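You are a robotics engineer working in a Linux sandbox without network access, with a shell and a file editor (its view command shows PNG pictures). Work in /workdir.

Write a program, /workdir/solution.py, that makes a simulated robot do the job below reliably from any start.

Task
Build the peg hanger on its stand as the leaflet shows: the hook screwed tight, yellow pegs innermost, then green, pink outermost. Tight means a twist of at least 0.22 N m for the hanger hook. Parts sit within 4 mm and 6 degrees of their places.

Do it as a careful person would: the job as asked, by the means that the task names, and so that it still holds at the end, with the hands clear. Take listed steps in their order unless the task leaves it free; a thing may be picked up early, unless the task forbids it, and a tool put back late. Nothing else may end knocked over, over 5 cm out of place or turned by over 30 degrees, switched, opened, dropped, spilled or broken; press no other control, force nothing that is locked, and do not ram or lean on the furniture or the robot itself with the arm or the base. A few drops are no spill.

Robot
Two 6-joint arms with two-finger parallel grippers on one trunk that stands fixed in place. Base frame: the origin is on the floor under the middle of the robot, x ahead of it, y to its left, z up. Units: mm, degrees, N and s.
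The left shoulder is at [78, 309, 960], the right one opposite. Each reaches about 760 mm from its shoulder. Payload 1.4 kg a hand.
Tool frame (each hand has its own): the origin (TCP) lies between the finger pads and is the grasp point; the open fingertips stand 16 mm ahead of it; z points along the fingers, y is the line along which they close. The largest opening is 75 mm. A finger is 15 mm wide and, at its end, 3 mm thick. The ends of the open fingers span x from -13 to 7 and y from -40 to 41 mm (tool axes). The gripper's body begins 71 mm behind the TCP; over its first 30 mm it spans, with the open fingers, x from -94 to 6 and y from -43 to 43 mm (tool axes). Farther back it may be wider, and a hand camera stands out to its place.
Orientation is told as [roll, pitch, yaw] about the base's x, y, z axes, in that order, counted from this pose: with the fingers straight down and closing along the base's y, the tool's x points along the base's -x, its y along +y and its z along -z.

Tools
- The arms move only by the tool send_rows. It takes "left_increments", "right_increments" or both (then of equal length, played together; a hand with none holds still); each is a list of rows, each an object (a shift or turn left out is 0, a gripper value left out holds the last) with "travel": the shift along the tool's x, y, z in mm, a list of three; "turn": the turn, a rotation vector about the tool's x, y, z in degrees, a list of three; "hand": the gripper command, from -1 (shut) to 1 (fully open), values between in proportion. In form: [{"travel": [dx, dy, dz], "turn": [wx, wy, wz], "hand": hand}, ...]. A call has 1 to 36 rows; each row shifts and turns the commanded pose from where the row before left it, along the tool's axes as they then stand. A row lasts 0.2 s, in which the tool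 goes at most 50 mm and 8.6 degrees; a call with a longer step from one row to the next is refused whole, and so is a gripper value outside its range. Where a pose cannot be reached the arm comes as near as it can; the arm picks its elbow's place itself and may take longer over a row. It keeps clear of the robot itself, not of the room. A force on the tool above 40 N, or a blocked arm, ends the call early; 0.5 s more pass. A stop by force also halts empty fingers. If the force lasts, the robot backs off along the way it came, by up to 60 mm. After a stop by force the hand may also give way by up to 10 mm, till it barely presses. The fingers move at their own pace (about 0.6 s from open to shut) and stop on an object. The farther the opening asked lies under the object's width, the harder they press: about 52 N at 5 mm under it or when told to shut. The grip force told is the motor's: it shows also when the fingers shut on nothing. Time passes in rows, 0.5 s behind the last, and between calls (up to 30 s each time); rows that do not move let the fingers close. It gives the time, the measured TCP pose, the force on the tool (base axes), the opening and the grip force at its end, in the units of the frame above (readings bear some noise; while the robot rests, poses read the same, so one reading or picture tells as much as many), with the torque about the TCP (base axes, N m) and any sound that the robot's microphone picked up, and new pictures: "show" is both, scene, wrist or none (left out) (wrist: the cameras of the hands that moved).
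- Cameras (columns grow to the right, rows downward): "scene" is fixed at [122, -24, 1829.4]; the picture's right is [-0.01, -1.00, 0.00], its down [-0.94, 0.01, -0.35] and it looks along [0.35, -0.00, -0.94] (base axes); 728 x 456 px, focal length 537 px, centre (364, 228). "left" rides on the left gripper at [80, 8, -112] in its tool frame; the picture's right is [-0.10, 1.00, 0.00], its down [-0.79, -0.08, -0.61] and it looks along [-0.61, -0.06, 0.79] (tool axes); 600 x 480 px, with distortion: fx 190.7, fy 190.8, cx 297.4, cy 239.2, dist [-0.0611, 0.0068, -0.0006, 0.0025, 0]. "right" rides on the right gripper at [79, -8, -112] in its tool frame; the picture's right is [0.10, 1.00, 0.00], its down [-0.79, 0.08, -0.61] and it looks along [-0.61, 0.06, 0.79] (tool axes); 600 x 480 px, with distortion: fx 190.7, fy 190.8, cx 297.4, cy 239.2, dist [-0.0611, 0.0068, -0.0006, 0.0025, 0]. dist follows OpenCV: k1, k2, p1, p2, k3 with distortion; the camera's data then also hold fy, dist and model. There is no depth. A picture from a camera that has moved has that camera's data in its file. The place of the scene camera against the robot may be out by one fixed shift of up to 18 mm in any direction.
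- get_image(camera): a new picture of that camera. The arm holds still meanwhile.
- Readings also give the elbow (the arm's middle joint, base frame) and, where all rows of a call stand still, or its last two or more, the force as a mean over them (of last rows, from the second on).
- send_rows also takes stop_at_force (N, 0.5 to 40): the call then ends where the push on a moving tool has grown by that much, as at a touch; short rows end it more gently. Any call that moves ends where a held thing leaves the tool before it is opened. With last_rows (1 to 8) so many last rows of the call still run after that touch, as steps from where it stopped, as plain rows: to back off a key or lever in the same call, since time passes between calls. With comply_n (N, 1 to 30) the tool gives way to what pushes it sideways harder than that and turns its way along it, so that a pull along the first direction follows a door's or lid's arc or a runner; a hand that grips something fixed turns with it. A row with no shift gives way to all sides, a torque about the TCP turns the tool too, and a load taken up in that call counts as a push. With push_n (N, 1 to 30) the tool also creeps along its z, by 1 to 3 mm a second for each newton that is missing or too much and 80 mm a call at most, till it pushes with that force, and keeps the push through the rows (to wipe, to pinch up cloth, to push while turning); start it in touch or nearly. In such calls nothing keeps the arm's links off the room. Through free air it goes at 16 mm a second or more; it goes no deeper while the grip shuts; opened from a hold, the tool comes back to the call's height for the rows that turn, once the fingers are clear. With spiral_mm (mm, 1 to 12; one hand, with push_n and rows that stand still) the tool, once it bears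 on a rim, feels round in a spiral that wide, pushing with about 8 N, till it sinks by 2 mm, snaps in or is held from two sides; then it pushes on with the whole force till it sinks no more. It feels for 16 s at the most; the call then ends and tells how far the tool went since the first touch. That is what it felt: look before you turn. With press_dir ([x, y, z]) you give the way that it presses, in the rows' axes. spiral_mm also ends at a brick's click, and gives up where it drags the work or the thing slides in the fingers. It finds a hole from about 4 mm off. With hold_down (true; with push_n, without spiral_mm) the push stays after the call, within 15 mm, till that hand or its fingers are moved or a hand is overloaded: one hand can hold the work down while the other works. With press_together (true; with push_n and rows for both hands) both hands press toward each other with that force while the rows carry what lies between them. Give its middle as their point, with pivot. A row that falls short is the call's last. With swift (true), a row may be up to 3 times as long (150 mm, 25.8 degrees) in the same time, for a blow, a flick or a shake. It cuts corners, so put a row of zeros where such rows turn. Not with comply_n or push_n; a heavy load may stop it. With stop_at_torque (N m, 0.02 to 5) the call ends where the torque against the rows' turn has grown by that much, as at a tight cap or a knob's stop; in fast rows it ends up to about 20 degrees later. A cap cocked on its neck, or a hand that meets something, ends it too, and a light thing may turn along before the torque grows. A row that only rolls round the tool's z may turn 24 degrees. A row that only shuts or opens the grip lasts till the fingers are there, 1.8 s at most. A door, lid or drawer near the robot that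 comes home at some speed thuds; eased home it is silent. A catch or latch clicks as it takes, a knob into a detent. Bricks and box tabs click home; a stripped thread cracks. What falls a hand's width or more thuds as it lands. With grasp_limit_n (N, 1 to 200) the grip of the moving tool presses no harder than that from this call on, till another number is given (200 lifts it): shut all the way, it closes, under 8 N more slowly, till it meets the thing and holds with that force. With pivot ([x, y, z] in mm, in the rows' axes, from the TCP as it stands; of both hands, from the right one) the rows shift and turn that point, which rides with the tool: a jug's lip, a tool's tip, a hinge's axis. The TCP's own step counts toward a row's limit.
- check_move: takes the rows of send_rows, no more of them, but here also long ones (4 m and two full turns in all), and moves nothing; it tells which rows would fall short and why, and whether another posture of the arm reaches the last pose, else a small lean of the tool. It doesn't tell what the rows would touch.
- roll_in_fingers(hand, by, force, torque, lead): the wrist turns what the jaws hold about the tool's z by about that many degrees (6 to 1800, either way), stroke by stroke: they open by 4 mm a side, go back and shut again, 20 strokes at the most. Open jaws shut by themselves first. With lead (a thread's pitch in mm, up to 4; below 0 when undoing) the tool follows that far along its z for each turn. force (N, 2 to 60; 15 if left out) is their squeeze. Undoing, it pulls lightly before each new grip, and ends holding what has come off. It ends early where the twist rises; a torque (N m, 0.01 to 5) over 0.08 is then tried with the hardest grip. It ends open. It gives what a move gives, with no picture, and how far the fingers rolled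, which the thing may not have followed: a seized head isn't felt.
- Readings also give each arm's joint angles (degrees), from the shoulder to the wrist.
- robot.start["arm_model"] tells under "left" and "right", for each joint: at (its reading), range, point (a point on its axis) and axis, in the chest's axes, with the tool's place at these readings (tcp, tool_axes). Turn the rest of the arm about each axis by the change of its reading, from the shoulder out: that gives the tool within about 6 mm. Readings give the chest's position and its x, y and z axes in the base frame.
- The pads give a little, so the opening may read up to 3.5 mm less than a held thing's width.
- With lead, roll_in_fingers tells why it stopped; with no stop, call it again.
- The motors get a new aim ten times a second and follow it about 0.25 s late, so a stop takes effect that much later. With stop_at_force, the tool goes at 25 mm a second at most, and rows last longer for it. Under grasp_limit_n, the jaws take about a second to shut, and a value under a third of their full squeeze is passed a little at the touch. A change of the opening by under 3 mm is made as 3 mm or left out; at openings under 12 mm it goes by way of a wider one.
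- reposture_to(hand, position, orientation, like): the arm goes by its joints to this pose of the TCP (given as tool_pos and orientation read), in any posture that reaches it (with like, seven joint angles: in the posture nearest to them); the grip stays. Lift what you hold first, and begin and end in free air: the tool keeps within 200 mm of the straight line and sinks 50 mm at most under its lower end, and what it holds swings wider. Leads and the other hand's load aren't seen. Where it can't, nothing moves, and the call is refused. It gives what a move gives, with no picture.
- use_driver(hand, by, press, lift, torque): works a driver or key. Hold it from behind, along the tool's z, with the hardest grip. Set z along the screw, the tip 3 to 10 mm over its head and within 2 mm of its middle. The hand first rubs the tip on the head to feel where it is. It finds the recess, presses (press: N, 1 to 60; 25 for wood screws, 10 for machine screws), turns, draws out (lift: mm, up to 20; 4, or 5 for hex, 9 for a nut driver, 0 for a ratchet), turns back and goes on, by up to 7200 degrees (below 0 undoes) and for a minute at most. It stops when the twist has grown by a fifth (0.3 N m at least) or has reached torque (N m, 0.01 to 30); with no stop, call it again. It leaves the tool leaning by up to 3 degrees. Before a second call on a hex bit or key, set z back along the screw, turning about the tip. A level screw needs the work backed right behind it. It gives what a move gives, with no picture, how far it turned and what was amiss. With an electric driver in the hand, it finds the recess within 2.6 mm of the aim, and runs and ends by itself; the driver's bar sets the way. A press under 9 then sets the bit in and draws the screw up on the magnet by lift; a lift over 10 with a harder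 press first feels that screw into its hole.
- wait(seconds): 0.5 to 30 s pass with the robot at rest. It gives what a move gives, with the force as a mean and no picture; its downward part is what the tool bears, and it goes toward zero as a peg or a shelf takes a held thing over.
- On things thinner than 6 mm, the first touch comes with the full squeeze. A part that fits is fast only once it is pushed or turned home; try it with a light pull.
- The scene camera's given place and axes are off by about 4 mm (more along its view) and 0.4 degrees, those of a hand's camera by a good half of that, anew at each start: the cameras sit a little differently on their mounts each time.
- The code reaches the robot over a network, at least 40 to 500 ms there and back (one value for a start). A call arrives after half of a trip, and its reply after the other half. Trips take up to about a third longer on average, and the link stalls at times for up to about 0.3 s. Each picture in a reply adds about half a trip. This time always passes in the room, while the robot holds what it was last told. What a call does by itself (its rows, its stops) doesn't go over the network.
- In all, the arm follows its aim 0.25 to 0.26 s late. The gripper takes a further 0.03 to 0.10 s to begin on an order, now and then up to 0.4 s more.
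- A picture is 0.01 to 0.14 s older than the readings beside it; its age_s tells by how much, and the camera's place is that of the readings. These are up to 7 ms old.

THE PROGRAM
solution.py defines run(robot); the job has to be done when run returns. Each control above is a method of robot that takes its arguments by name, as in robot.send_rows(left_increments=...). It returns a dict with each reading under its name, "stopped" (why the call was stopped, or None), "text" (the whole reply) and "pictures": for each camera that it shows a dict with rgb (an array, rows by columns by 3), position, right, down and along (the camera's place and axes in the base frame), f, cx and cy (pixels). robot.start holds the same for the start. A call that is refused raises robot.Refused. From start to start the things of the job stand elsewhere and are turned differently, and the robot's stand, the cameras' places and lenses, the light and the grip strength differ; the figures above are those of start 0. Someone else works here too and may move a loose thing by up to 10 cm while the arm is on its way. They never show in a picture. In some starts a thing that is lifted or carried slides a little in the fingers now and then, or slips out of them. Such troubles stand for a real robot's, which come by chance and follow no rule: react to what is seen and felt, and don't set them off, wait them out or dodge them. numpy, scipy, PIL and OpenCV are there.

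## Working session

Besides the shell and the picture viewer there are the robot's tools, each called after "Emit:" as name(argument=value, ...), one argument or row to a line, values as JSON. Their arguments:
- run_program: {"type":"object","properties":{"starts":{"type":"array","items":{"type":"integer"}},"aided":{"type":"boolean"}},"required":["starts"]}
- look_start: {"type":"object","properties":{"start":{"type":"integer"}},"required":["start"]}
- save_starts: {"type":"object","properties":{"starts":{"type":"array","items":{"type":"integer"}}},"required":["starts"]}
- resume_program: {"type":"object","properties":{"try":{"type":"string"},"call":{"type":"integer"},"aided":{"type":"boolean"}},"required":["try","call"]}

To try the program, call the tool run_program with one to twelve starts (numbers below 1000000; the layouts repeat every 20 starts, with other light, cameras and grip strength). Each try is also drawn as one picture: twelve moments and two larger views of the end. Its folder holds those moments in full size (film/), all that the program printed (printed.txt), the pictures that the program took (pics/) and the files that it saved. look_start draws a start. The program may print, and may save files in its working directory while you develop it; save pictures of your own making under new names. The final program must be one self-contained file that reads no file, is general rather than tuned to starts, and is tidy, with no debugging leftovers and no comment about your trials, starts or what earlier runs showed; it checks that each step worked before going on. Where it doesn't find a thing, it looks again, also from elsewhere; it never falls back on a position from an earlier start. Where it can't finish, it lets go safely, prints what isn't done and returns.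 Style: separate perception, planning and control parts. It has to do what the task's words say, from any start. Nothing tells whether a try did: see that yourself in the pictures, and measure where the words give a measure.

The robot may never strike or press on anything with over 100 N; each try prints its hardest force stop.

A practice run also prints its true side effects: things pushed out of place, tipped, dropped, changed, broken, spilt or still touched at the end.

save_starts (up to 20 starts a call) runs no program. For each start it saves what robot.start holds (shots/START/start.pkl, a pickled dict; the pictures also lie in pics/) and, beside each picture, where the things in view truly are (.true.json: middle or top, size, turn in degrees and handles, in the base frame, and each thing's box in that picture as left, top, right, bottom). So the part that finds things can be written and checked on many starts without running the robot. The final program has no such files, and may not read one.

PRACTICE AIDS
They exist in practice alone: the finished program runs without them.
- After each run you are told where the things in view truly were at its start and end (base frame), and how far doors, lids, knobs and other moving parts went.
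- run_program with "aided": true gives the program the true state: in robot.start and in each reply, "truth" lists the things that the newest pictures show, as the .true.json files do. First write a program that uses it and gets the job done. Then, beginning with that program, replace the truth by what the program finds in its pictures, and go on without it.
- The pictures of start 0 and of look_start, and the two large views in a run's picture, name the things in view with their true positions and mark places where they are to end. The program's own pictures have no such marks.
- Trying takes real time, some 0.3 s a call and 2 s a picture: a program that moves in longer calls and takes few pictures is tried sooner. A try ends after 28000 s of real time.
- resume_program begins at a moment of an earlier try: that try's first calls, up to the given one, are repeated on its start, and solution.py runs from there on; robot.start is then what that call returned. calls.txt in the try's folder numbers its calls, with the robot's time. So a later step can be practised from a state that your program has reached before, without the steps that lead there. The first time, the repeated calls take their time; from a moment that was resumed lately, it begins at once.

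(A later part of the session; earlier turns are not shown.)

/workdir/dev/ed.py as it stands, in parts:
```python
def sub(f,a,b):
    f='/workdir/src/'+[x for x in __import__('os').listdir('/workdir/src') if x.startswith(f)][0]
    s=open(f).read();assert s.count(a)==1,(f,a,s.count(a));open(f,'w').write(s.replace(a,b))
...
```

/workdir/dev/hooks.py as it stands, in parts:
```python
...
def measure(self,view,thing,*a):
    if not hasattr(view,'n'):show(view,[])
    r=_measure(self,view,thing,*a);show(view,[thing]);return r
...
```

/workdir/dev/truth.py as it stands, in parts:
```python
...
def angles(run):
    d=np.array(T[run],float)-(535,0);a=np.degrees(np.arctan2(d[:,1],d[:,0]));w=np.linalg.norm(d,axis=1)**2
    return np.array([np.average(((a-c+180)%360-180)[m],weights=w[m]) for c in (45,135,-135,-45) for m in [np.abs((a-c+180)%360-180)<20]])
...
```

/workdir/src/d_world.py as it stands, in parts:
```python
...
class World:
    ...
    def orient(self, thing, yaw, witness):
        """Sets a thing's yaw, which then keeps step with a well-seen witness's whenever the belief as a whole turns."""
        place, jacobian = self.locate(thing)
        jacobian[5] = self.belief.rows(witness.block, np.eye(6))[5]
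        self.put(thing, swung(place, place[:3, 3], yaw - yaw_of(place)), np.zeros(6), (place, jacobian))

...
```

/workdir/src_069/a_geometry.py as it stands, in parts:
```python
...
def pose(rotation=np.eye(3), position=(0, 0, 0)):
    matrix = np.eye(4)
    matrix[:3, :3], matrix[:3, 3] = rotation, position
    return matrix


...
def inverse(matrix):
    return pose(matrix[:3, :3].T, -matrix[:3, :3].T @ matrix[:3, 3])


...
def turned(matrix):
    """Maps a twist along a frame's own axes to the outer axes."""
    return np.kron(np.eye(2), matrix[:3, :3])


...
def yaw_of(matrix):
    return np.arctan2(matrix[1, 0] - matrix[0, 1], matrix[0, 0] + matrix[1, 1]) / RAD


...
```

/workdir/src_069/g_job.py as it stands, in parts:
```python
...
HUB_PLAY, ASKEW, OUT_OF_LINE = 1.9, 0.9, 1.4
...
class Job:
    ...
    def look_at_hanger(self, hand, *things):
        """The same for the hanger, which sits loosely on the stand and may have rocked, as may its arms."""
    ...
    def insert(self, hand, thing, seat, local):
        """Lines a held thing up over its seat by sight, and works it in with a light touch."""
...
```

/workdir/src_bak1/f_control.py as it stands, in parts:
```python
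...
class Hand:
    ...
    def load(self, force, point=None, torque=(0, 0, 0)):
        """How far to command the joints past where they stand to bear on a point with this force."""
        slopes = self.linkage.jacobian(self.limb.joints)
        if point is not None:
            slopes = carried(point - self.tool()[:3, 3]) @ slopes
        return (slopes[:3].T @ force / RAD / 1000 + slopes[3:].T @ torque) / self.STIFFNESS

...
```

```bash
cd /workdir && cat runs/070_start277/pics/504_left.json; echo; grep -c get_image runs/070_start277/calls.txt; ls runs/070_start277/pics/*.png | wc -l; python3 - <<'E'
import glob
c=[int(l.split()[0]) for l in open('/workdir/runs/070_start277/calls.txt') if 'get_image' in l]
p=sorted(int(f.split('/')[-1].split('_')[0]) for f in glob.glob('/workdir/runs/070_start277/pics/*.png'))[3:]
print([x for x in c if 455<x<545]);print([x for x in p if 455<x<545]);print(c[:10],p[:10],c[-5:],p[-5:])
print(list(zip(c,p))[120:145])
E
```

```text
{"position": [485.8, 154.6, 912.9], "right": [0.7388, 0.6667, 0.0981], "down": [-0.1615, 0.0339, 0.9863], "along": [0.6543, -0.7445, 0.1327], "f": 190.7, "cx": 297.4, "cy": 239.2, "fy": 190.8, "dist": [-0.0611, 0.0068, -0.0006, 0.0025, 0], "model": "radial", "age_s": 0.045}
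280
283
[457, 461, 463, 468, 470, 472, 474, 476, 478, 483, 485, 487, 490, 495, 497, 500, 502, 504, 506, 511, 513, 515, 518, 523, 525, 527, 529, 531, 533, 537, 541, 543]
[461, 467, 474, 477, 488, 490, 495, 497, 500, 502, 504, 511, 513, 515, 519, 521, 526, 528, 530, 532, 534, 536, 542, 544]
[1, 6, 8, 10, 12, 15, 17, 19, 21, 23] [1, 9, 12, 15, 18, 23, 26, 29, 32, 34] [813, 815, 819, 821, 823] [880, 882, 886, 888, 890]
[(379, 433), (385, 440), (391, 446), (397, 452), (399, 455), (405, 461), (411, 467), (417, 474), (420, 477), (431, 488), (433, 490), (438, 495), (440, 497), (442, 500), (444, 502), (446, 504), (453, 511), (455, 513), (457, 515), (461, 519), (463, 521), (468, 526), (470, 528), (472, 530), (474, 532)]
```

```bash
cd /workdir && sed -n 428,457p runs/070_start277/calls.txt; python3 - <<'E'
import json,glob,numpy as np
for n in (497,500,502,504):
    d=json.load(open(f'/workdir/runs/070_start277/pics/{n}_left.json'));R=np.array([d['right'],d['down'],d['along']]).T
    M=np.array([[-.1,1,0],[-.79,-.08,-.61],[-.61,-.06,.79]]).T
    print(n,(np.array(d['position'])-R@M.T@np.array([80,8,-112])).round(1))
E
grep -n "def glide" -A45 src/f_control.py; grep -n "def send" -A45 src/f_control.py
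```

```text
428 1227.7 s send_rows
429 1228.9 s reposture_to
430 1234.4 s send_rows
431 1234.5 s get_image
432 1238.9 s send_rows
433 1239.0 s get_image
434 1241.0 s send_rows
435 1243.4 s send_rows
436 1250.9 s send_rows
437 1255.0 s send_rows
438 1255.1 s get_image
439 1261.2 s send_rows
440 1261.4 s get_image
441 1265.1 s send_rows
442 1265.2 s get_image
443 1269.0 s send_rows
444 1269.1 s get_image
445 1273.3 s send_rows
446 1273.4 s get_image
447 1276.3 s send_rows
448 1277.9 s send_rows
449 1282.7 s send_rows
450 1283.7 s reposture_to
451 1291.6 s send_rows
452 1292.8 s send_rows
453 1292.9 s get_image
454 1299.3 s send_rows
455 1299.4 s get_image
456 1303.7 s send_rows
457 1303.8 s get_image
497 [576.7  55.7 988.2]
500 [576.1  54.1 979.9]
502 [575.9  53.7 962.4]
504 [576.7  51.9 926.8]
131:    def glide(self, goal, step=4.0, force=0.0, calming=10, wobble=0.0, **options):
132-        """A straight move that ends slowly; it may spiral round its line and may end pressing down with a force."""
133-        path = self.line(goal, step, wobble)
134-        if self.linkage.room(path[-1]) < min(-1, self.linkage.room(self.target) - 1):
135-            raise Setback("the arm does not reach that far")
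136-        self.target = path[-1]
137-        self.send(self.trembling(path + [self.pressing(self.target, force)] * bool(force), calming), **options)
138-
139-    def turn(self, centre, angle, force, stop_at_torque=None):
140-        """Swings the tool round an upright axis while it presses down; with no torque to stop at, it trembles."""
141-        start, count = self.limb.chain(self.target)[0], int(abs(angle) / 3) + 1
142-        path = [self.limb.joints_for(swung(start, centre, angle * (row + 1) / count)) for row in range(count)]
143-        self.target, path = path[-1], [self.pressing(joints, force) for joints in path]
144-        if stop_at_torque:
145-            self.send(path, stop_at_torque=stop_at_torque)
146-        else:
147-            self.send(self.trembling(path, 7))
148-
149-    def pressing(self, joints, force):
150-        """The command, a little past these angles, at which the tool bears down with this force."""
151-        return joints - self.linkage.jacobian(joints)[2] * force / RAD / 1000 / self.STIFFNESS
152-
153-    def settle(self, goal, across, upright, point=None, tries=3):
154-        """Brings the tool, or a point that it carries, to rest at the goal in free air."""
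155-        point = goal[:3, 3] if point is None else point
156-        for _ in range(tries):
157-            self.glide(goal, 8)
158-            miss = carried(point - goal[:3, 3]) @ self.correct()
159-            if norm(miss[:2]) < across and abs(miss[2]) < upright:
160-                return
161-
162-    def withdraw(self):
163-        """Goes straight back to where the hand was last in free air."""
164-        self.glide(self.limb.chain(self.linkage.within(self.refuge, 1))[0], 7, calming=3)
165-        self.refuge = None
166-
167-    def relax(self):
168-        """Takes all load off the arm where it stands."""
169-        self.target = self.limb.joints
170-        self.send(self.trembling([self.target], 4, 0.9))
171-
172-    def fingers(self, opening, **options):
173-        self.send([self.target] * 5, opening, **options)
174-
175-    def grasp(self, width):
176-        """Shuts the fingers and tells whether they hold something so wide."""
62:    def send(self, path, opening=None, **options):
63-        """Commands these joint angles, one after the other."""
64-        rows = []
65-        for joints in path:
66-            limits = self.linkage.limits
67-            goal = self.linkage.forward(np.clip(joints, limits[:, 0] + (1, 1, -3, 1, 1, 1), limits[:, 1] - 1))
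68-            goal = shifted(goal, self.trim(goal[:3, 3]))
69-            start, twist = self.aim, between(self.aim, goal)
70-            count = int(max(norm(twist[:3]) / 48, norm(twist[3:]) / 8.3)) + 1
71-            for share in np.arange(1, count + 1) / count:
72-                ahead = nudge(start, share * twist)
73-                step = between(np.eye(4), inverse(self.aim) @ ahead)
74-                rows.append({"travel": step[:3].tolist(), "turn": step[3:].tolist()})
75-                self.aim = ahead
76-        if opening is not None:
77-            rows[0]["hand"] = 2 * opening / FULL_OPENING - 1
78-        for first in range(0, len(rows), 36):
79-            self.take(self.robot.send_rows(**{self.side + "_increments": rows[first:first + 36]}, **options))
80-            if self.reply["stopped"]:
81-                break
82-
83-    def trembling(self, path, calming=10, strength=1.6):
84-        """The path with a tremor on it, which fades while the arm stays at its end."""
85-        sizes = np.r_[np.full(len(path), strength), np.linspace(strength, 0.55, calming), 0]
86-        path = list(path) + [path[-1]] * (calming + 1)
87-        tremor = self.TREMOR_SIGNS * (self.FRICTION + self.FRICTION_PER_LOAD * np.abs(self.limb.gravity(self.target)))
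88-        return [joints + tremor * size * (-1) ** row for row, (joints, size) in enumerate(zip(path, sizes))]
89-
90-    def tool(self):
91-        return self.limb.tool()[0]
92-
93-    def lag(self):
94-        """The shift by which the tool stays behind its target."""
95-        return between(self.tool(), self.limb.chain(self.target)[0])[:3]
96-
97-    def sweep(self, waypoints, opening=None):
98-        """A quick move through free air that ends slowly."""
99-        if self.adrift:
100-            self.anchor()
101-        path = spaced(self.linkage, [self.target] + waypoints, 30, 7)
102-        quick, slow = path[:-1], spaced(self.linkage, ([self.target] + path)[-2:], 6, 2)
103-        self.target = waypoints[-1]
104-        self.send(quick + self.trembling(slow, 7), opening)
105-        miss = self.correct()
106-        if norm(miss[:3]) > 15 or norm(miss[3:]) > 3:
107-            self.misses, self.adrift = self.misses[1:], True
```

```bash
cd /workdir && cat > solution.py <<'E'
def run(robot):
    print(robot.start["stopped"])
    print(robot.start["text"][:1500])
E
grep -n "def orient" -B2 -A28 src/d_world.py; grep -n "def align" -A16 src/d_world.py; grep -n "def take" -A24 src/f_control.py; cat /tmp/t16.py; cat /tmp/t18.py
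```

```text
381-        self.belief.update((of_thing - of_base)[5:], [yaw_of(frame @ inverse(place))], sigma ** 2)
382-
383:    def orient(self, thing, yaw, witness):
384-        """Sets a thing's yaw, which then keeps step with a well-seen witness's whenever the belief as a whole turns."""
385-        place, jacobian = self.locate(thing)
386-        jacobian[5] = self.belief.rows(witness.block, np.eye(6))[5]
387-        self.put(thing, swung(place, place[:3, 3], yaw - yaw_of(place)), np.zeros(6), (place, jacobian))
388-
389-    def occupant(self, seat):
390-        return next((thing for thing in self.things if thing.seat is seat), None)
391-
392-    def filled(self, seat):
393-        return any(thing.seat is seat and thing.home for thing in self.things)
394-
395-    def stack(self, thing):
396-        """A thing and all that sits on it."""
397-        return [thing] + [rider for other in self.things if other.seat and other.seat.base is thing for rider in self.stack(other)]
398-
399-    def forget(self, thing):
400-        for rider in self.stack(thing):
401-            rider.place = rider.seat = rider.holder = None
402-
403-    def expect(self, view, things, seat, in_sight=0.4):
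404-        """Looks whether one of these things whose place is unknown is in this seat, if so much of it would show."""
405-        thing = next((thing for thing in things if thing.place is None), None)
406-        if thing is None or seat.base.place is None or self.occupant(seat):
407-            return
408-        for local in seat.poses[::3]:
409-            self.put(thing, self.pose(seat.base) @ local, (1.2, 1.2, 0.6, 1.5, 1.5, 3), self.locate(seat.base))
410-            if self.matcher(view, thing).features(self.pose(thing)).seen > in_sight and self.measure(view, thing):
411-                thing.seat = seat
378:    def align(self, thing, base, sigma):
379-        """Takes in that a thing is turned about as its base is."""
380-        (place, of_thing), (frame, of_base) = self.locate(thing), self.locate(base)
381-        self.belief.update((of_thing - of_base)[5:], [yaw_of(frame @ inverse(place))], sigma ** 2)
382-
383-    def orient(self, thing, yaw, witness):
384-        """Sets a thing's yaw, which then keeps step with a well-seen witness's whenever the belief as a whole turns."""
385-        place, jacobian = self.locate(thing)
386-        jacobian[5] = self.belief.rows(witness.block, np.eye(6))[5]
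387-        self.put(thing, swung(place, place[:3, 3], yaw - yaw_of(place)), np.zeros(6), (place, jacobian))
388-
389-    def occupant(self, seat):
390-        return next((thing for thing in self.things if thing.seat is seat), None)
391-
392-    def filled(self, seat):
393-        return any(thing.seat is seat and thing.home for thing in self.things)
394-
33:    def take(self, reply):
34-        """Notes the readings.  A stop is a setback, unless the arm was only held up when it had arrived."""
35-        self.reply = reply
36-        NOTE(self, reply)
37-        for side, limb in self.world.limbs.items():
38-            limb.note(limb.linkage.backward(told_pose(reply, side)))
39-            limb.opening = reply[side + "_gripper_width"]
40-        if reply["stopped"]:
41-            self.aim, self.adrift = told_pose(reply, self.side), True
42-            if "blocked" not in reply["stopped"] or np.abs(self.limb.joints - self.target).max() > 1.5:
43-                self.target = self.limb.joints
44-                raise (Resistance if "torque grew" in reply["stopped"] else Setback)(reply["stopped"])
45-        if "out of reach" in reply["text"]:
46-            self.anchor()
47-            raise Setback("the arm fell short")
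48-
49-    def anchor(self):
50-        """Makes the robot's commanded pose known: the rows only add to it, and a stop sets it adrift.
51-
52-        Close to its own body the robot may refuse this; it is then done before the next sweep.
53-        """
54-        self.aim, self.target, self.adrift = told_pose(self.reply, self.side), self.limb.joints, False
55-        try:
56-            self.take(self.robot.reposture_to(hand=self.side, position=self.reply[self.side + "_tool_pos"],
57-                                              orientation=self.reply[self.side + "_orientation"],
import sys,os;sys.path.insert(0,'/workdir/dev')
os.environ['OMP_NUM_THREADS']=os.environ['OPENBLAS_NUM_THREADS']='1'
os.chdir('/tmp')
import hooks
from hooks import *
import glob,re,multiprocessing
World.measure=hooks._measure;lib.TRACE=lambda *a:None;lib.LOG=lambda *a:None
def pic(v):
    T=v['told'];return dict(rgb=cv2.imdecode(v['jpg'],1),position=T[:3,3],right=T[:3,0],down=T[:3,1],along=T[:3,2],f=v['focal'][0],fy=v['focal'][1],cx=v['middle'][0]+.5,cy=v['middle'][1]+.5,dist=v['dist'])
def one(a):
    d,mode=a
    try:
        class R:
            Refused=Exception
            start=pickle.load(open(d+'start.pkl','rb'))
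        J=restore(R,glob.glob(d+'d0*screw_the_hook_tight_1.pkl')[0],d+'start.pkl');W=J.world;h=J.hands['left']
        L=open(d+'log.txt').read();L=L[L.index('screw_the_hook_tight_1'):L.index('hang_the_yellow_pegs_1')].splitlines()
        out=[];racks=0
        for l in L:
            m=re.match(r'   see #(\d+)',l)
            if m:
                v=pickle.load(open(d+'v%03d.pkl'%int(m[1]),'rb'))
                if v['camera']!='left':continue
                h.view=lambda:W.view('left',pic(v));h.limb.opening=v['tools']['left'][1]
                P={n:p for n,c,p,*_ in v['things']};hub=W.locate(J.hub)
                W.put(J.hook,hub[0]@inverse(P['hub'])@P['hook'],(.5,.5,.7,.7,.7,3),hub);J.hook.seat=J.stud
                J.look_at_hanger(h,J.hook)
                if mode:racks+=bool(W.measure(J.latest,J.rack))
            elif '] stroke' in l:
                b=W.pose(J.rack)[:3,3]-W.pose(J.stand)[:3,3]
                out.append([yaw_of(W.pose(J.hub))%90-45,np.degrees(np.arctan2(b[1],b[0])-np.arctan2(-300,-25)),(yawof(W.pose(J.rack))+45)%90-45]+[yaw_of(W.pose(x))%90-45 for x in J.arms])
        return d,mode,np.array(out),racks
    except Exception as e:return d,mode,None,repr(e)
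if __name__=='__main__':
    import time;cv2.setNumThreads(0)
    ds=[f[:f.rindex('/')+1] for f in sorted(glob.glob('/workdir/runs/0[56]*/d0*screw_the_hook_tight_1.pkl'),reverse=True) if f[14:17]>='058'][int(sys.argv[1])::2]
    for d in ds:
        for m in(0,1):
            t=time.time();d,m,o,r=res=one((d,m));pickle.dump(res,open(f'/tmp/t16/{d[14:-1]}_{m}.pkl','wb'))
            print(d[14:],m,r,*([] if o is None else [len(o),'sq-bearing %.2f'%(np.median(o[:,0])+1.9-o[-1,1]),'sd %.2f'%o[:,0].std()]),round(time.time()-t),flush=True)
import glob,pickle,numpy as np
np.set_printoptions(suppress=True,linewidth=220,precision=2)
R={}
for f in sorted(glob.glob('/tmp/t16/*.pkl')):
    d,m,o,r=pickle.load(open(f,'rb'))
    if o is not None and len(o)>20:R.setdefault(d[14:-1],{})[m]=o
R={k:v for k,v in R.items() if len(v)==2};print(len(R))
for m in(0,1):
    S=np.array([v[m][:22,0]-v[m][-1,1] for v in R.values()]);A=np.array([v[m][:22,3:].mean(1)-v[m][-1,1] for v in R.values()])
    print('hub med ',np.median(S,0));print('hub mad ',1.48*np.median(np.abs(S-np.median(S,0)),0))
    print('arms med',np.median(A,0));print('arms mad',1.48*np.median(np.abs(A-np.median(A,0)),0))
    for n in (4,6,8,12,16,22):
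        print(m,n,*['q%d %.2f %.2f |'%(q,np.percentile(S[:,:n],q,axis=1).mean(),np.percentile(S[:,:n],q,axis=1).std()) for q in(50,35,20)],'arms %.2f %.2f'%(np.median(A[:,:n],1).mean(),np.median(A[:,:n],1).std()))
```

Emit:
resume_program(
  try="070_start277",
  call=447,
)

```text
start 277: the program ran to its end; ended at 1276 s after 0 calls; force stops 0; side effects: sock peg yellow1 is still touched; picture: runs/071_start277/film.png
truly, at the start (base frame, mm): hanger hub middle [782.0, 181.0, 765.0], turned -89.0 degrees; hanger arm middle [372.0, 231.0, 761.0], turned -111.0 degrees; hanger arm middle [418.0, 213.0, 761.0], turned -111.0 degrees; hanger arm middle [465.0, 195.0, 761.0], turned -111.0 degrees; hanger arm middle [512.0, 177.0, 761.0], turned -111.0 degrees; hanging peg middle [510.0, -369.0, 797.0], turned -90.0 degrees; hanging peg middle [460.0, -231.0, 797.0], turned -90.0 degrees; hanging peg middle [460.0, -369.0, 797.0], turned -90.0 degrees; hanging peg middle [560.0, -369.0, 797.0], turned -90.0 degrees; hanging peg middle [460.0, -323.0, 797.0], turned -90.0 degrees; hanging peg middle [510.0, -277.0, 797.0], turned -90.0 degrees; hanging peg middle [560.0, -231.0, 797.0], turned -90.0 degrees; hanging peg middle [510.0, -231.0, 797.0], turned -90.0 degrees; hanging peg middle [560.0, -277.0, 797.0], turned -90.0 degrees; hanging peg middle [560.0, -323.0, 797.0], turned -90.0 degrees; hanging peg middle [460.0, -277.0, 797.0], turned -90.0 degrees
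truly, at the end (base frame, mm): hanger hub middle [536.0, 1.0, 852.0], turned -135.0 degrees; hanger arm middle [474.0, 63.0, 849.0], turned 135.0 degrees; hanger arm middle [599.0, 62.0, 843.0], turned 44.0 degrees; hanger arm middle [474.0, -61.0, 856.0], turned -135.0 degrees; hanger arm middle [597.0, -63.0, 849.0], turned -46.0 degrees; hanging peg middle [510.0, -369.0, 797.0], turned -90.0 degrees; hanging peg middle [584.0, 47.0, 826.0], turned -108.0 degrees; hanging peg middle [460.0, -369.0, 797.0], turned -90.0 degrees; hanging peg middle [560.0, -369.0, 797.0], turned -90.0 degrees; hanging peg middle [460.0, -323.0, 797.0], turned -90.0 degrees; hanging peg middle [510.0, -277.0, 797.0], turned -90.0 degrees; hanging peg middle [560.0, -231.0, 797.0], turned -90.0 degrees; hanging peg middle [510.0, -231.0, 797.0], turned -90.0 degrees; hanging peg middle [560.0, -277.0, 797.0], turned -90.0 degrees; hanging peg middle [560.0, -323.0, 797.0], turned -90.0 degrees; hanging peg middle [460.0, -277.0, 797.0], turned -90.0 degrees
stopped in row 7 (left hand): the held thing left the tool; the commanded pose is now the measured one
time: 1276.3
left_tool_pos: [575.9, 54.0, 898.5]
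left_orientation: [1.5, -60.1, -46.4]
left_ft_force: [-0.3, -0.2, -0.1]
left_torque: [0.01, 0.03, -0.04]
left_gripper_width: 0.0
left_grasp_force: 44.8
left_joint angles: [20.6, 35.0, 0.0, 96.4, -9.2, 69.3, -13.4]
left_elbow: [221.1, 240.0, 1175.9]
right_tool_pos: [203.5, -505.8, 999.1]
right_orientation: [0.2, 0.0, -55.2]
right_ft_force: [-0.6, -0.2, 0.5]
right_torque: [0.0, 0.0, 0.01]
right_gripper_width: 75.0
right_grasp_force: 0.0
right_joint angles: [-55.2, 5.1, 0.0, 95.0, 80.0, 89.8, 0.0]
right_elbow: [85.1, -335.8, 1223.0]
left joints allow a turn about the tool's z of: [100.0, -130.0]
chest position: [0.0, 0.1, 960.0]
chest axes: [[1.0, 0.0, 0.0], [0.0, 1.0, 0.0], [0.0, 0.0, 1.0]]
stopped in row 7 (left hand): the held thing left the tool; the commanded pose is now the measured one
```

```bash
cd /workdir && cp solution_069.py solution.py && cmp solution.py solution_069.py && echo restored
```

```text
restored
```

```bash
cd /workdir && python3 /tmp/t18.py; cat dev/truth.py; cat dev/ed.py; cat dev/build.py | head -60
```

```text
36
hub med  [-2.23 -2.14 -2.24 -2.13 -2.24 -1.96 -2.04 -2.06 -2.09 -1.85 -2.17 -1.92 -1.97 -1.89 -2.05 -1.94 -1.92 -1.85 -1.86 -1.72 -1.81 -1.72]
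hub mad  [0.32 0.32 0.3  0.46 0.41 0.25 0.48 0.37 0.41 0.33 0.32 0.35 0.49 0.34 0.4  0.53 0.54 0.4  0.6  0.45 0.45 0.45]
arms med [-2.28 -2.14 -2.3  -2.19 -2.32 -2.16 -2.25 -2.24 -2.27 -2.01 -2.36 -2.06 -2.07 -2.01 -2.18 -2.06 -2.05 -1.94 -2.03 -1.85 -1.96 -1.85]
arms mad [0.21 0.3  0.31 0.43 0.37 0.27 0.34 0.34 0.36 0.38 0.29 0.33 0.41 0.39 0.38 0.4  0.55 0.43 0.49 0.4  0.46 0.35]
0 4 q50 -2.18 0.25 | q35 -2.26 0.24 | q20 -2.34 0.22 | arms -2.22 0.22
0 6 q50 -2.15 0.27 | q35 -2.23 0.25 | q20 -2.33 0.24 | arms -2.22 0.23
0 8 q50 -2.13 0.28 | q35 -2.22 0.26 | q20 -2.32 0.24 | arms -2.22 0.24
0 12 q50 -2.10 0.29 | q35 -2.19 0.28 | q20 -2.31 0.25 | arms -2.21 0.26
0 16 q50 -2.07 0.30 | q35 -2.16 0.29 | q20 -2.28 0.27 | arms -2.18 0.27
0 22 q50 -2.01 0.31 | q35 -2.12 0.30 | q20 -2.24 0.28 | arms -2.12 0.28
hub med  [-2.31 -2.19 -2.34 -2.19 -2.35 -2.1  -2.13 -2.24 -2.26 -2.01 -2.24 -2.03 -2.12 -2.06 -2.22 -2.05 -2.09 -2.04 -2.04 -1.95 -2.01 -1.97]
hub mad  [0.28 0.31 0.29 0.37 0.35 0.22 0.51 0.29 0.4  0.34 0.31 0.32 0.51 0.36 0.39 0.44 0.49 0.32 0.46 0.3  0.41 0.33]
arms med [-2.33 -2.23 -2.44 -2.32 -2.45 -2.3  -2.42 -2.4  -2.42 -2.19 -2.43 -2.17 -2.24 -2.16 -2.3  -2.21 -2.21 -2.15 -2.22 -2.05 -2.16 -2.06]
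arms mad [0.22 0.24 0.23 0.37 0.32 0.26 0.36 0.29 0.32 0.33 0.28 0.27 0.38 0.27 0.35 0.33 0.52 0.37 0.4  0.29 0.34 0.31]
1 4 q50 -2.24 0.22 | q35 -2.32 0.21 | q20 -2.40 0.20 | arms -2.29 0.19
1 6 q50 -2.22 0.23 | q35 -2.31 0.22 | q20 -2.40 0.22 | arms -2.30 0.19
1 8 q50 -2.22 0.25 | q35 -2.30 0.23 | q20 -2.40 0.22 | arms -2.31 0.21
1 12 q50 -2.20 0.25 | q35 -2.29 0.24 | q20 -2.39 0.22 | arms -2.30 0.21
1 16 q50 -2.18 0.26 | q35 -2.27 0.25 | q20 -2.38 0.24 | arms -2.29 0.23
1 22 q50 -2.13 0.26 | q35 -2.23 0.25 | q20 -2.35 0.25 | arms -2.24 0.23
"""true end places of the green and pink pegs"""
import numpy as np
T={'060_start212':[(612,-76),(458,76),(458,-76),(612,76),(430,-104),(641,-104),(640,104)],
'060_start216':[(459,77),(611,-77),(458,-75),(612,77),(429,-103),(640,-105),(640,105)],
'060_start224':[(459,-76),(611,-77),(458,76),(611,76),(431,-104),(640,-106),(640,105)],
'060_start225':[(459,76),(457,-76),(611,-77),(612,75),(430,103),(639,-106),(640,104)],
'060_start226':[(457,75),(459,-76),(612,-76),(610,77),(428,103),(641,-104),(638,106)],
'060_start227':[(457,76),(459,-76),(611,-76),(610,77),(430,-105),(429,103),(638,106)],
'060_start228':[(459,-76),(459,77),(611,-77),(610,77),(429,-105),(431,105),(639,104)],
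'060_start229':[(459,77),(610,-78),(457,-75),(612,76),(428,-102),(431,106),(641,104)],
'060_start230':[(611,-77),(459,-77),(458,75),(609,79),(640,-105),(431,-106),(637,107)],
'060_start231':[(460,-77),(613,-75),(457,75),(610,77),(642,-104),(428,103),(638,105)],
'060_start232':[(459,-77),(611,-76),(458,76),(612,76),(640,-105),(430,105),(641,105)],
'060_start239':[(459,77),(611,-76),(457,-75),(613,76),(429,-102),(640,-104),(642,103)],
'061_start48213':[(460,-77),(458,75),(614,-74),(611,76),(428,103),(643,-101),(640,105)],
'061_start702354':[(461,-78),(457,75),(616,-72),(610,78),(434,-107),(428,103),(638,106)]}
def angles(run):
    d=np.array(T[run],float)-(535,0);a=np.degrees(np.arctan2(d[:,1],d[:,0]));w=np.linalg.norm(d,axis=1)**2
    return np.array([np.average(((a-c+180)%360-180)[m],weights=w[m]) for c in (45,135,-135,-45) for m in [np.abs((a-c+180)%360-180)<20]])
T.update({'063_start247':[(458,-76),(612,-76),(459,76),(611,77),(430,-105),(430,104),(639,105)],
'063_start702354':[(457,74),(613,-76),(460,-77),(610,77),(432,-106),(641,-104),(639,106)],
'063_start48213':[(458,-75),(611,-77),(459,75),(612,76),(639,-105),(430,103),(640,105)],
'063_start212':[(612,-75),(458,75),(458,-76),(611,77),(642,-103),(429,103),(639,105)],
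'063_start216':[(458,76),(459,-76),(611,-76),(612,75),(640,-105),(430,104),(641,103)],
'063_start230':[(458,-76),(458,77),(610,-76),(612,77),(429,105),(640,-105),(640,105)],
'063_start233':[(459,-77),(458,75),(612,-77),(611,77),(640,-105),(429,103),(640,105)],
'063_start234':[(457,-75),(611,-77),(459,76),(611,76),(430,105),(640,-105),(641,104)],
'063_start235':[(458,-74),(459,77),(611,-76),(613,76),(430,105),(639,-105),(641,105)],
'063_start236':[(458,77),(459,-76),(612,-76),(611,77),(429,105),(431,-104),(639,105)],
'063_start237':[(458,75),(612,-76),(460,-77),(612,77),(431,-105),(642,-103),(640,106)],
'063_start238':[(456,75),(459,-77),(611,-76),(610,78),(427,103),(638,-105),(638,107)]})
T.update({'066_start240':[(458,76),(457,-76),(611,-76),(611,76),(429,-103),(639,-104),(640,104)],
'066_start241':[(459,-76),(458,76),(611,-77),(611,77),(639,-104),(430,-105),(640,105)],
'066_start242':[(458,-77),(459,77),(612,-75),(612,75),(429,104),(641,-104),(641,104)],
'066_start251':[(458,77),(612,-77),(458,-76),(612,77),(430,-104),(639,-105),(640,105)],
'066_start252':[(612,-75),(458,-77),(457,76),(611,77),(642,-102),(430,-105),(639,106)],
'066_start253':[(456,74),(611,-76),(460,-78),(611,76),(432,-107),(427,102),(639,106)],
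'066_start254':[(459,-76),(458,75),(612,-76),(612,76),(428,102),(640,-105),(639,105)],
'066_start255':[(458,-75),(459,76),(610,-78),(613,76),(431,104),(639,-107),(642,103)],
'066_start256':[(458,76),(459,-76),(611,-77),(612,76),(430,104),(639,-105),(641,105)],
'066_start257':[(610,-77),(459,76),(458,-76),(612,76),(429,-104),(638,-105),(641,104)],
'066_start258':[(459,-76),(612,-76),(458,77),(611,77),(429,105),(640,-105),(639,105)]})
T.update({'068_start260':[(459,76),(458,-75),(611,-78),(612,76),(430,105),(638,-106),(640,104)],
'068_start261':[(612,-77),(459,76),(459,-76),(613,77),(431,-104),(640,-106),(641,105)],
'068_start262':[(459,77),(611,-76),(459,-76),(612,76),(430,-103),(641,-105),(641,105)],
'068_start263':[(457,-76),(610,-78),(461,78),(611,76),(433,107),(638,-106),(639,104)],
'068_start264':[(458,-75),(611,-77),(458,76),(612,75),(430,-103),(639,-106),(641,103)],
'068_start265':[(457,75),(612,-77),(458,-76),(610,77),(640,-105),(428,103),(638,106)],
'068_start266':[(458,-75),(459,77),(610,-76),(612,77),(638,-106),(429,-103),(640,104)],
'068_start267':[(458,77),(459,-77),(610,-77),(611,77),(430,-105),(637,-106),(639,105)],
'068_start268':[(613,-75),(459,78),(458,-76),(612,76),(431,107),(641,-103),(639,105)],
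'068_start269':[(459,-77),(458,75),(611,-77),(611,77),(431,-107),(640,-105),(639,105)],
'068_start270':[(611,-75),(458,-76),(458,76),(612,76),(430,-104),(639,-104),(640,105)],
'068_start279':[(458,77),(610,-77),(459,-76),(611,76),(430,-104),(637,-105),(640,106)]})
T.update({'070_start271':[(611,-77),(457,75),(459,-77),(611,76),(432,-107),(640,-105),(638,106)],
'070_start272':[(458,-76),(611,-77),(458,76),(612,77),(430,104),(639,-105),(640,105)],
'070_start273':[(612,-76),(458,-75),(459,77),(612,77),(429,-102),(640,-103),(640,105)],
'070_start274':[(458,-76),(611,-77),(459,77),(612,75),(638,-106),(430,104),(641,104)],
'070_start275':[(460,-77),(456,75),(612,-75),(610,78),(432,-107),(428,102),(638,106)],
'070_start276':[(457,-76),(611,-77),(458,76),(612,76),(429,-105),(638,-106),(640,104)],
'070_start277':[(458,76),(458,-76),(612,-77),(612,76),(430,103),(640,-106),(641,104)],
'070_start278':[(459,77),(610,-77),(457,-76),(612,75),(429,-104),(639,-106),(641,104)],
'070_start283':[(458,-76),(460,77),(611,-77),(613,75),(433,106),(639,-106),(643,102)],
'070_start282':[(458,76),(458,-77),(612,-75),(612,76),(642,-103),(431,104),(640,104)],
'070_start281':[(458,-75),(611,-77),(458,76),(611,76),(429,104),(639,-106),(640,105)],
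'070_start299':[(458,-76),(611,-76),(459,76),(612,76),(430,103),(640,-105),(640,105)]})
def sub(f,a,b):
    f='/workdir/src/'+[x for x in __import__('os').listdir('/workdir/src') if x.startswith(f)][0]
    s=open(f).read();assert s.count(a)==1,(f,a,s.count(a));open(f,'w').write(s.replace(a,b))
def between_(f,a,b,new):
    f='/workdir/src/'+[x for x in __import__('os').listdir('/workdir/src') if x.startswith(f)][0]
    s=open(f).read();assert s.count(a)==1,(f,a,s.count(a));i=s.index(a);j=s.index(b,i+1) if b else len(s);open(f,'w').write(s[:i]+new+s[j:])
"""concatenates src into a self-contained solution.py without the development hooks"""
import ast,glob,re,sys
HOOKS={'LOG','TRACE','SHOW','NOTE','DUMP'}
text=''.join(open(f).read() for f in sorted(glob.glob('/workdir/src/[a-z]_*.py')))
drop=set()
for node in ast.walk(ast.parse(text)):
    if isinstance(node,ast.FunctionDef) and node.name in HOOKS or isinstance(node,ast.Expr) and isinstance(node.value,ast.Call) and getattr(node.value.func,'id','') in HOOKS:
        drop|=set(range(node.lineno,node.end_lineno+1))
text='\n'.join(l for i,l in enumerate(text.split('\n'),1) if i not in drop)
text=re.sub(r'\n{4,}','\n\n\n',text).rstrip()+'\n'
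tree=ast.parse(text)
names=[n.id for n in ast.walk(tree) if isinstance(n,ast.Name)]+[n.attr for n in ast.walk(tree) if isinstance(n,ast.Attribute)]
for n in ast.walk(tree):
    if isinstance(n,(ast.FunctionDef,ast.ClassDef)) and n.name not in names and not n.name.startswith('__') and n.name!='run':print('unused',n.name)
    if isinstance(n,ast.Name) and isinstance(n.ctx,ast.Store) and names.count(n.id)==1 and n.id!='_':print('unused',n.id,n.lineno)
out=sys.argv[1] if len(sys.argv)>1 else '/workdir/solution.py'
open(out,'w').write(text);print(out,text.count('\n'),'lines; longest',max(map(len,text.split('\n'))))
```

```bash
cd /workdir && python3 - <<'E'
import sys;sys.path.insert(0,'dev')
from truth import *
np.set_printoptions(precision=2,suppress=True,linewidth=200)
ms=[]
for k in T:
    if k[:3] in('068','070'):
        a=angles(k);ms.append(a.mean());print(k,a,'mean %.2f'%a.mean())
print(np.mean(ms),np.std(ms))
E
python3 - <<'E'
import glob,pickle,numpy as np
np.set_printoptions(suppress=True,linewidth=220,precision=2)
R={}
for f in sorted(glob.glob('/tmp/t16/*.pkl')):
    d,m,o,r=pickle.load(open(f,'rb'))
    if o is not None and len(o)>20:R.setdefault(d[14:-1],{})[m]=o
R={k:v for k,v in R.items() if len(v)==2}
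for m in (0,1):
  for ref in (1,2):
    old=np.array([np.median(v[m][:,0])-v[m][-1,ref] for v in R.values()])
    print(m,'bearing' if ref==1 else 'rack yaw','old %.2f %.2f'%(old.mean(),old.std()),*['n%d %.2f %.2f max %.2f|'%(n,x.mean(),x.std(),np.abs(x-x.mean()).max()) for n in (4,6,8,12,22) for x in [np.array([np.median(v[m][:n,3:].mean(1))-v[m][-1,ref] for v in R.values()])]])
E
grep -n "def measure" -A60 src/d_world.py
```

```text
068_start260 [-0.31  0.   -0.75 -0.79] mean -0.46
068_start261 [-0.31  0.    0.   -0.18] mean -0.12
068_start262 [-0.31 -0.37 -0.36  0.18] mean -0.22
068_start263 [ 0.   -1.42 -0.74 -0.93] mean -0.77
068_start264 [-0.8   0.37 -0.62 -0.49] mean -0.38
068_start265 [ 0.8   1.1  -0.37  0.  ] mean 0.38
068_start266 [-0.18 -0.37 -0.8  -0.67] mean -0.51
068_start267 [ 0.31  0.    0.13 -0.98] mean -0.14
068_start268 [ 0.05 -0.79 -0.37  0.93] mean -0.05
068_start269 [ 0.31  0.75  0.66 -0.13] mean 0.40
068_start270 [-0.13  0.37 -0.31  0.13] mean 0.02
068_start279 [ 0.18  0.   -0.18 -0.8 ] mean -0.20
070_start271 [ 0.54  1.12  0.84 -0.13] mean 0.59
070_start272 [ 0.    0.31 -0.37 -0.31] mean -0.09
070_start273 [ 0.   -0.37 -0.98  0.49] mean -0.22
070_start274 [-0.62  0.05 -0.37 -0.67] mean -0.40
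070_start275 [0.93 1.41 0.98 0.75] mean 1.02
070_start276 [-0.31  0.37 -0.44 -0.67] mean -0.26
070_start277 [-0.49  0.49 -0.37 -0.18] mean -0.14
070_start278 [-0.62 -0.37 -0.62 -0.62] mean -0.56
070_start283 [-1.46 -0.98 -0.37 -0.49] mean -0.83
070_start282 [-0.31  0.13  0.    0.98] mean 0.20
070_start281 [ 0.    0.49 -0.75 -0.49] mean -0.19
070_start299 [-0.13  0.36 -0.37  0.  ] mean -0.04
-0.12302814628674807 0.410021601107626
0 bearing old -2.00 0.32 n4 -2.22 0.22 max 0.60| n6 -2.22 0.23 max 0.50| n8 -2.22 0.24 max 0.59| n12 -2.21 0.26 max 0.69| n22 -2.12 0.28 max 0.77|
0 rack yaw old -1.94 0.31 n4 -2.16 0.22 max 0.64| n6 -2.16 0.22 max 0.53| n8 -2.17 0.24 max 0.63| n12 -2.15 0.25 max 0.73| n22 -2.06 0.28 max 0.80|
1 bearing old -2.12 0.27 n4 -2.29 0.19 max 0.51| n6 -2.30 0.19 max 0.43| n8 -2.31 0.21 max 0.51| n12 -2.30 0.21 max 0.61| n22 -2.24 0.23 max 0.67|
1 rack yaw old -1.98 0.27 n4 -2.15 0.20 max 0.52| n6 -2.16 0.20 max 0.44| n8 -2.17 0.21 max 0.54| n12 -2.17 0.22 max 0.64| n22 -2.10 0.25 max 0.70|
283:    def measure(self, view, thing, shift=None):
284-        """Updates the belief by the thing's look in a picture.  True: seen; False: not there; None: no telling.
285-
286-        With a shift that it may have had, the thing is sought that far; else it counts only where it was expected.
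287-        """
288-        place, jacobian = self.relation(view, thing)
289-        expected, matcher = self.belief.spread_of(jacobian), self.matcher(view, thing)
290-        if not view.shows(apply(place, thing.part.body.core)).any():
291-            return None
292-        fit = first = matcher.fit(place, 2 * expected + np.diag(spread(0.5, 0.5) ** 2))
293-        for reach, doubtful in ((0.3, 0.75), (1, 0.68), (1, 0.6), (4, GOOD_FIT)) if shift is not None else ():
294-            if fit and fit.quality < doubtful:
295-                rival = matcher.fit(place, 2 * expected + reach * self.mishap(thing, place, shift))
296-                fit = matcher.better(fit, rival, 0.02 + 0.03 * reach)
297-        if shift is SLIP and thing.part is ARM and first and first.quality < 0.68:
298-            fit = self.dangling(matcher, thing, fit)
299-        if shift is not None and fit and not (thing.holder or thing.seat):
300-            fit = matcher.unmistaken(fit)
301-        TRACE(view, thing, fit, place, expected)
302-        if fit is None or fit.quality < (FAIR_FIT if thing.holder else (0.9 if matcher.pale and fit.evidence > 150 else 1) * GOOD_FIT):
303-            missing = fit and fit.seen > 0.45 and fit.quality < (POOR_FIT if thing.seat else FAIR_FIT if matcher.pale else GOOD_FIT)
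304-            return False if missing and shift is not None else None
305-        return self.absorb(view, thing, fit, shift)
306-
307-    def absorb(self, view, thing, fit, shift=KNOCK):
308-        """Takes in a fit; one far off what was expected means that the thing, or else the hand, has shifted."""
309-        place, jacobian = self.relation(view, thing)
310-        moved = between(place, fit.pose)
311-        surprise = moved + fit.pull
312-        if surprise @ np.linalg.solve(self.belief.spread_of(jacobian) + fit.covariance, surprise) > (18 if shift is None else 25):
313-            if shift is None or thing.home and fit.evidence < 60:
314-                return None
315-            if norm(moved[3:]) > (SWING if thing.holder else 90):
316-                self.put(thing, fit.pose, spread(3, 5), self.locate(thing), thing.holder)
317-                return self.absorb(view, thing, fit)
318-            if thing.holder:
319-                axes = turned(thing.holder.tool()[0])
320-                self.belief.covariance[thing.block, thing.block] += axes.T @ self.mishap(thing, place, shift) @ axes
321-            elif thing.loose:
322-                self.jostle(thing, spread(norm(moved[:3]) + 0.5, norm(moved[3:]) + 0.5))
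323-                if thing.seat and thing.seat.base.seat:
324-                    self.jostle(thing.seat.base, spread(0.3, 2))
325-            if view.camera in self.limbs and not (thing.holder or view.placed):
326-                self.belief.loosen(self.limbs[view.camera].play, 3 * Limb.PLAY)
327-        self.belief.update(jacobian, surprise, fit.covariance)
328-        view.placed |= not thing.holder
329-        return True
330-
331-    def discover(self, view, things, rests, slack=FLAT, support=None):
332-        """Hunts a picture for things of one kind that have no known place, on the table or on top of another thing."""
333-        missing, area = [thing for thing in things if thing.place is None], TABLE_AREA
334-        if not missing:
335-            return
336-        if support:
337-            corners = apply(self.pose(support), support.part.body.corners)
338-            area = np.array([corners.min(0), corners.max(0)])[:, :2]
339-            rests = [shifted(rest, (corners[:, 2].max() - TABLE) * Z) for rest in rests]
340-        part, colour = missing[0].part, missing[0].colour
341-        claimed = [(other.part.body, self.pose(other), 8 if other.part is LEAFLET else 4) for other in self.known()
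342-                   if other.colour == colour or other.part is LEAFLET]
343-        for fit in self.matcher(view, missing[0]).hunt(rests, 0.7 * slack, claimed, area, 6 + 3 * len(missing)):
```

```bash
cd /workdir && diff -r src src_069 -x __pycache__ && python3 - <<'E'
import sys;sys.path.insert(0,'dev')
from ed import sub
sub('g_','''HUB_PLAY, ASKEW, OUT_OF_LINE = 1.9, 0.9, 1.4
''','''HUB_PLAY, ASKEW, OUT_OF_LINE = 1.9, 0.8, 1.4
# How far the turning hook drags the arms round from square.
DRAG = 2.25
''')
sub('g_','''                seen = self.look_at_hanger(hand, self.hook)[self.hook]
                tool = pose(upright''','''                seen = self.look_at_hanger(hand, self.hook)[self.hook]
                world.measure(self.latest, self.rack)
                tool = pose(upright''')
sub('g_','''        """Turns the hook as far as the arm can swing, or until it is tight.

        The hook drags the hub to the end of its play, which tells how the tenon under it is turned.
        """
        world, before = self.world, hand.tool()
        self.dragged.append(world.pose(self.hub))
''','''        """Turns the hook as far as the arm can swing, or until it is tight."""
        world, before = self.world, hand.tool()
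        self.dragged.append([world.pose(arm) @ inverse(arm.seat.poses[0]) for arm in self.arms if arm.seat])
''')
sub('g_','''            hub = world.pose(self.hub)
            end = yaw_of(hub) + np.median([yaw_of(inverse(hub) @ other) for other in self.dragged])
            world.orient(self.stand, end + HUB_PLAY, self.rack)
''','''            world.orient(self.stand, self.tenon_yaw(), self.rack)
''')
sub('g_','''    def pull_tight(self, hand, centre):''','''    def tenon_yaw(self):
        """How the hidden tenon is turned, as told by the arms after the hook's early turns had dragged them to the end of the play."""
        hub = self.world.pose(self.hub)
        turns = [np.mean([yaw_of(inverse(hub) @ place) for place in places]) for places in self.dragged if places]
        return yaw_of(hub) + np.median(turns[1:7] or turns or [0]) + DRAG

    def pull_tight(self, hand, centre):''')
E
diff -r src src_069 -x __pycache__; grep -n "def yaw_of" -A6 src/a_geometry.py; python3 dev/build.py /tmp/sol_new.py; awk '{ if (length($0)>132) print FILENAME": "FNR": "length($0)}' /tmp/sol_new.py | head -20; cat dev/hooks.py | head -80
```

```text
diff -r -x __pycache__ src/g_job.py src_069/g_job.py
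18,20c18
< HUB_PLAY, ASKEW, OUT_OF_LINE = 1.9, 0.8, 1.4
< # How far the turning hook drags the arms round from square.
< DRAG = 2.25
---
> HUB_PLAY, ASKEW, OUT_OF_LINE = 1.9, 0.9, 1.4
221d218
<                 world.measure(self.latest, self.rack)
240c237,240
<         """Turns the hook as far as the arm can swing, or until it is tight."""
---
>         """Turns the hook as far as the arm can swing, or until it is tight.
> 
>         The hook drags the hub to the end of its play, which tells how the tenon under it is turned.
>         """
242c242
<         self.dragged.append([world.pose(arm) @ inverse(arm.seat.poses[0]) for arm in self.arms if arm.seat])
---
>         self.dragged.append(world.pose(self.hub))
248c248,250
<             world.orient(self.stand, self.tenon_yaw(), self.rack)
---
>             hub = world.pose(self.hub)
>             end = yaw_of(hub) + np.median([yaw_of(inverse(hub) @ other) for other in self.dragged])
>             world.orient(self.stand, end + HUB_PLAY, self.rack)
259,264d260
< 
<     def tenon_yaw(self):
<         """How the hidden tenon is turned, as told by the arms after the hook's early turns had dragged them to the end of the play."""
<         hub = self.world.pose(self.hub)
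<         turns = [np.mean([yaw_of(inverse(hub) @ place) for place in places]) for places in self.dragged if places]
<         return yaw_of(hub) + np.median(turns[1:7] or turns or [0]) + DRAG
93:def yaw_of(matrix):
94-    return np.arctan2(matrix[1, 0] - matrix[0, 1], matrix[0, 0] + matrix[1, 1]) / RAD
95-
96-
97-def swung(matrix, centre, angle):
98-    """The pose turned about an upright axis."""
99-    return at(*centre, angle) @ at(*-centre) @ matrix
/tmp/sol_new.py 2608 lines; longest 139
/tmp/sol_new.py: 1165: 135
/tmp/sol_new.py: 1357: 134
/tmp/sol_new.py: 1378: 138
/tmp/sol_new.py: 1587: 138
/tmp/sol_new.py: 1853: 134
/tmp/sol_new.py: 2162: 135
/tmp/sol_new.py: 2182: 133
/tmp/sol_new.py: 2254: 136
/tmp/sol_new.py: 2564: 139
/tmp/sol_new.py: 2593: 133
"""development logging"""
import lib,time,pickle,traceback
from lib import *
T0=time.time();F=open('log.txt','w');J=None;N=[0];buf=[];CALLS=[0,0.]
def log(*a):
    if a and a[0]=="SETBACK" and not isinstance(a[1],Setback):a=a+(traceback.format_exc(),)
    if buf:print('   see',' | '.join(buf),file=F);buf.clear()
    if a:print(f'[{CALLS[1]:.0f}]',*[f'{x:.2f}' if isinstance(x,(float,np.floating)) else x for x in a],file=F,flush=True)
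def trace(view,thing,fit,place,expected):
    if fit:d=between(place,fit.pose);s=d+fit.pull;buf.append(f'{thing.part.name} {fit.quality:.2f}/{fit.seen:.1f}/{fit.evidence:.0f} {norm(d[:3]):.1f} X{s@np.linalg.solve(expected+fit.covariance,s):.0f}')
    else:buf.append(thing.part.name+' -')
def show(view,things):
    W=J.world
    if not hasattr(view,'n'):
        log();N[0]+=1;view.n=N[0];view.shown=set();view.png=cv2.imencode('.png',np.clip(view.image,0,255).astype(np.uint8))[1];buf.insert(0,f'#{N[0]}')
    view.shown|=set(things);view.pose=W.camera(view)[0]
    pickle.dump(dict(camera=view.camera,jpg=view.png,pose=view.pose,told=view.told,focal=view.focal,middle=view.middle,dist=view.distortion,things=[(t.part.name,t.colour,W.pose(t),bool(t.holder),t in view.shown) for t in W.known()],tools={k:(l.tool()[0],l.opening) for k,l in W.limbs.items()}),open(f'v{view.n:03d}.pkl','wb'))
_measure,_search=World.measure,Job.search
def measure(self,view,thing,*a):
    if not hasattr(view,'n'):show(view,[])
    r=_measure(self,view,thing,*a);show(view,[thing]);return r
def search(self,view,*a,**k):
    if not hasattr(view,'n'):show(view,[])
    before=set(self.world.known());_search(self,view,*a,**k);show(view,self.world.known())
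    for t in set(self.world.known())-before:
        if self.surveyed:P=self.world.pose(t);log('FOUND',t,P[:3,3],P[2,:3],yawof(P),'seat' if t.seat else '')
World.measure,Job.search=measure,search
KNOWN=("time","left_","right_","chest","left joints allow","right joints allow")
def note(hand,reply):
    CALLS[1]=reply['time']
    extra=[l for l in reply['text'].splitlines() if not l.startswith(KNOWN)]
    if extra and not all(l.startswith(('Done','Moved','done')) for l in extra):
        if extra!=note.last:log('TEXT',hand.side,extra,*([reply[hand.side+k] for k in('_ft_force','_torque','_tool_pos')]+[hand.tool()[:3,3]] if reply['stopped'] else []))
        note.last=extra
note.last=None
def seats():return [J.tenon,J.stud]+J.holes+J.sockets+sum(J.rings.values(),[])
def dump(name):
    W=J.world;S=seats();name=f'd{J.robot.calls:04d}_{name}'
    pickle.dump(dict(flags={k:getattr(J,k) for k in('surveyed','inspected','tight','screwed','dragged')},tables=W.table_colours,mean=W.belief.mean,cov=W.belief.covariance,things=[(t.place,t.holder and t.holder.side,t.seat and S.index(t.seat),t.home) for t in W.things],hands={k:(h.aim,h.target,h.misses,h.limb.joints,h.limb.opening,h.refuge) for k,h in J.hands.items()}),open(name+'.pkl','wb'));log('DUMP',name,'call',J.robot.calls,'real',round(time.time()-T0),'cpu',round(time.process_time()))
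lib.LOG=log;lib.TRACE=trace;lib.NOTE=note;lib.DUMP=dump
class Counted:
    def __init__(s,robot,start):s.robot,s.start,s.calls,s.Refused=robot,start,0,robot.Refused
    def __getattr__(s,k):
        s.calls+=1;return getattr(s.robot,k)
def job(robot):
    global J
    pickle.dump(dict(robot.start),open('start.pkl','wb'))
    J=Job(Counted(robot,robot.start));return J
def restore(robot,path,start):
    global J
    J=Job(Counted(robot,pickle.load(open(start,'rb'))));W=J.world;d=pickle.load(open(path,'rb'));S=seats()
    W.belief.mean,W.belief.covariance=d['mean'],d['cov'];W.table_colours=d.get('tables',{})
    for t,(p,h,s,*o) in zip(W.things,d['things']):t.place,t.holder,t.seat,t.home=p,h and W.limbs[h],None if s is None else S[s],(o or [True])[0]
    J.__dict__.update(d.get('flags',{}))
    for k,h in J.hands.items():h.aim,h.target,h.misses,h.limb.joints,h.limb.opening,h.refuge=d['hands'][k];h.reply=robot.start
    return J
```

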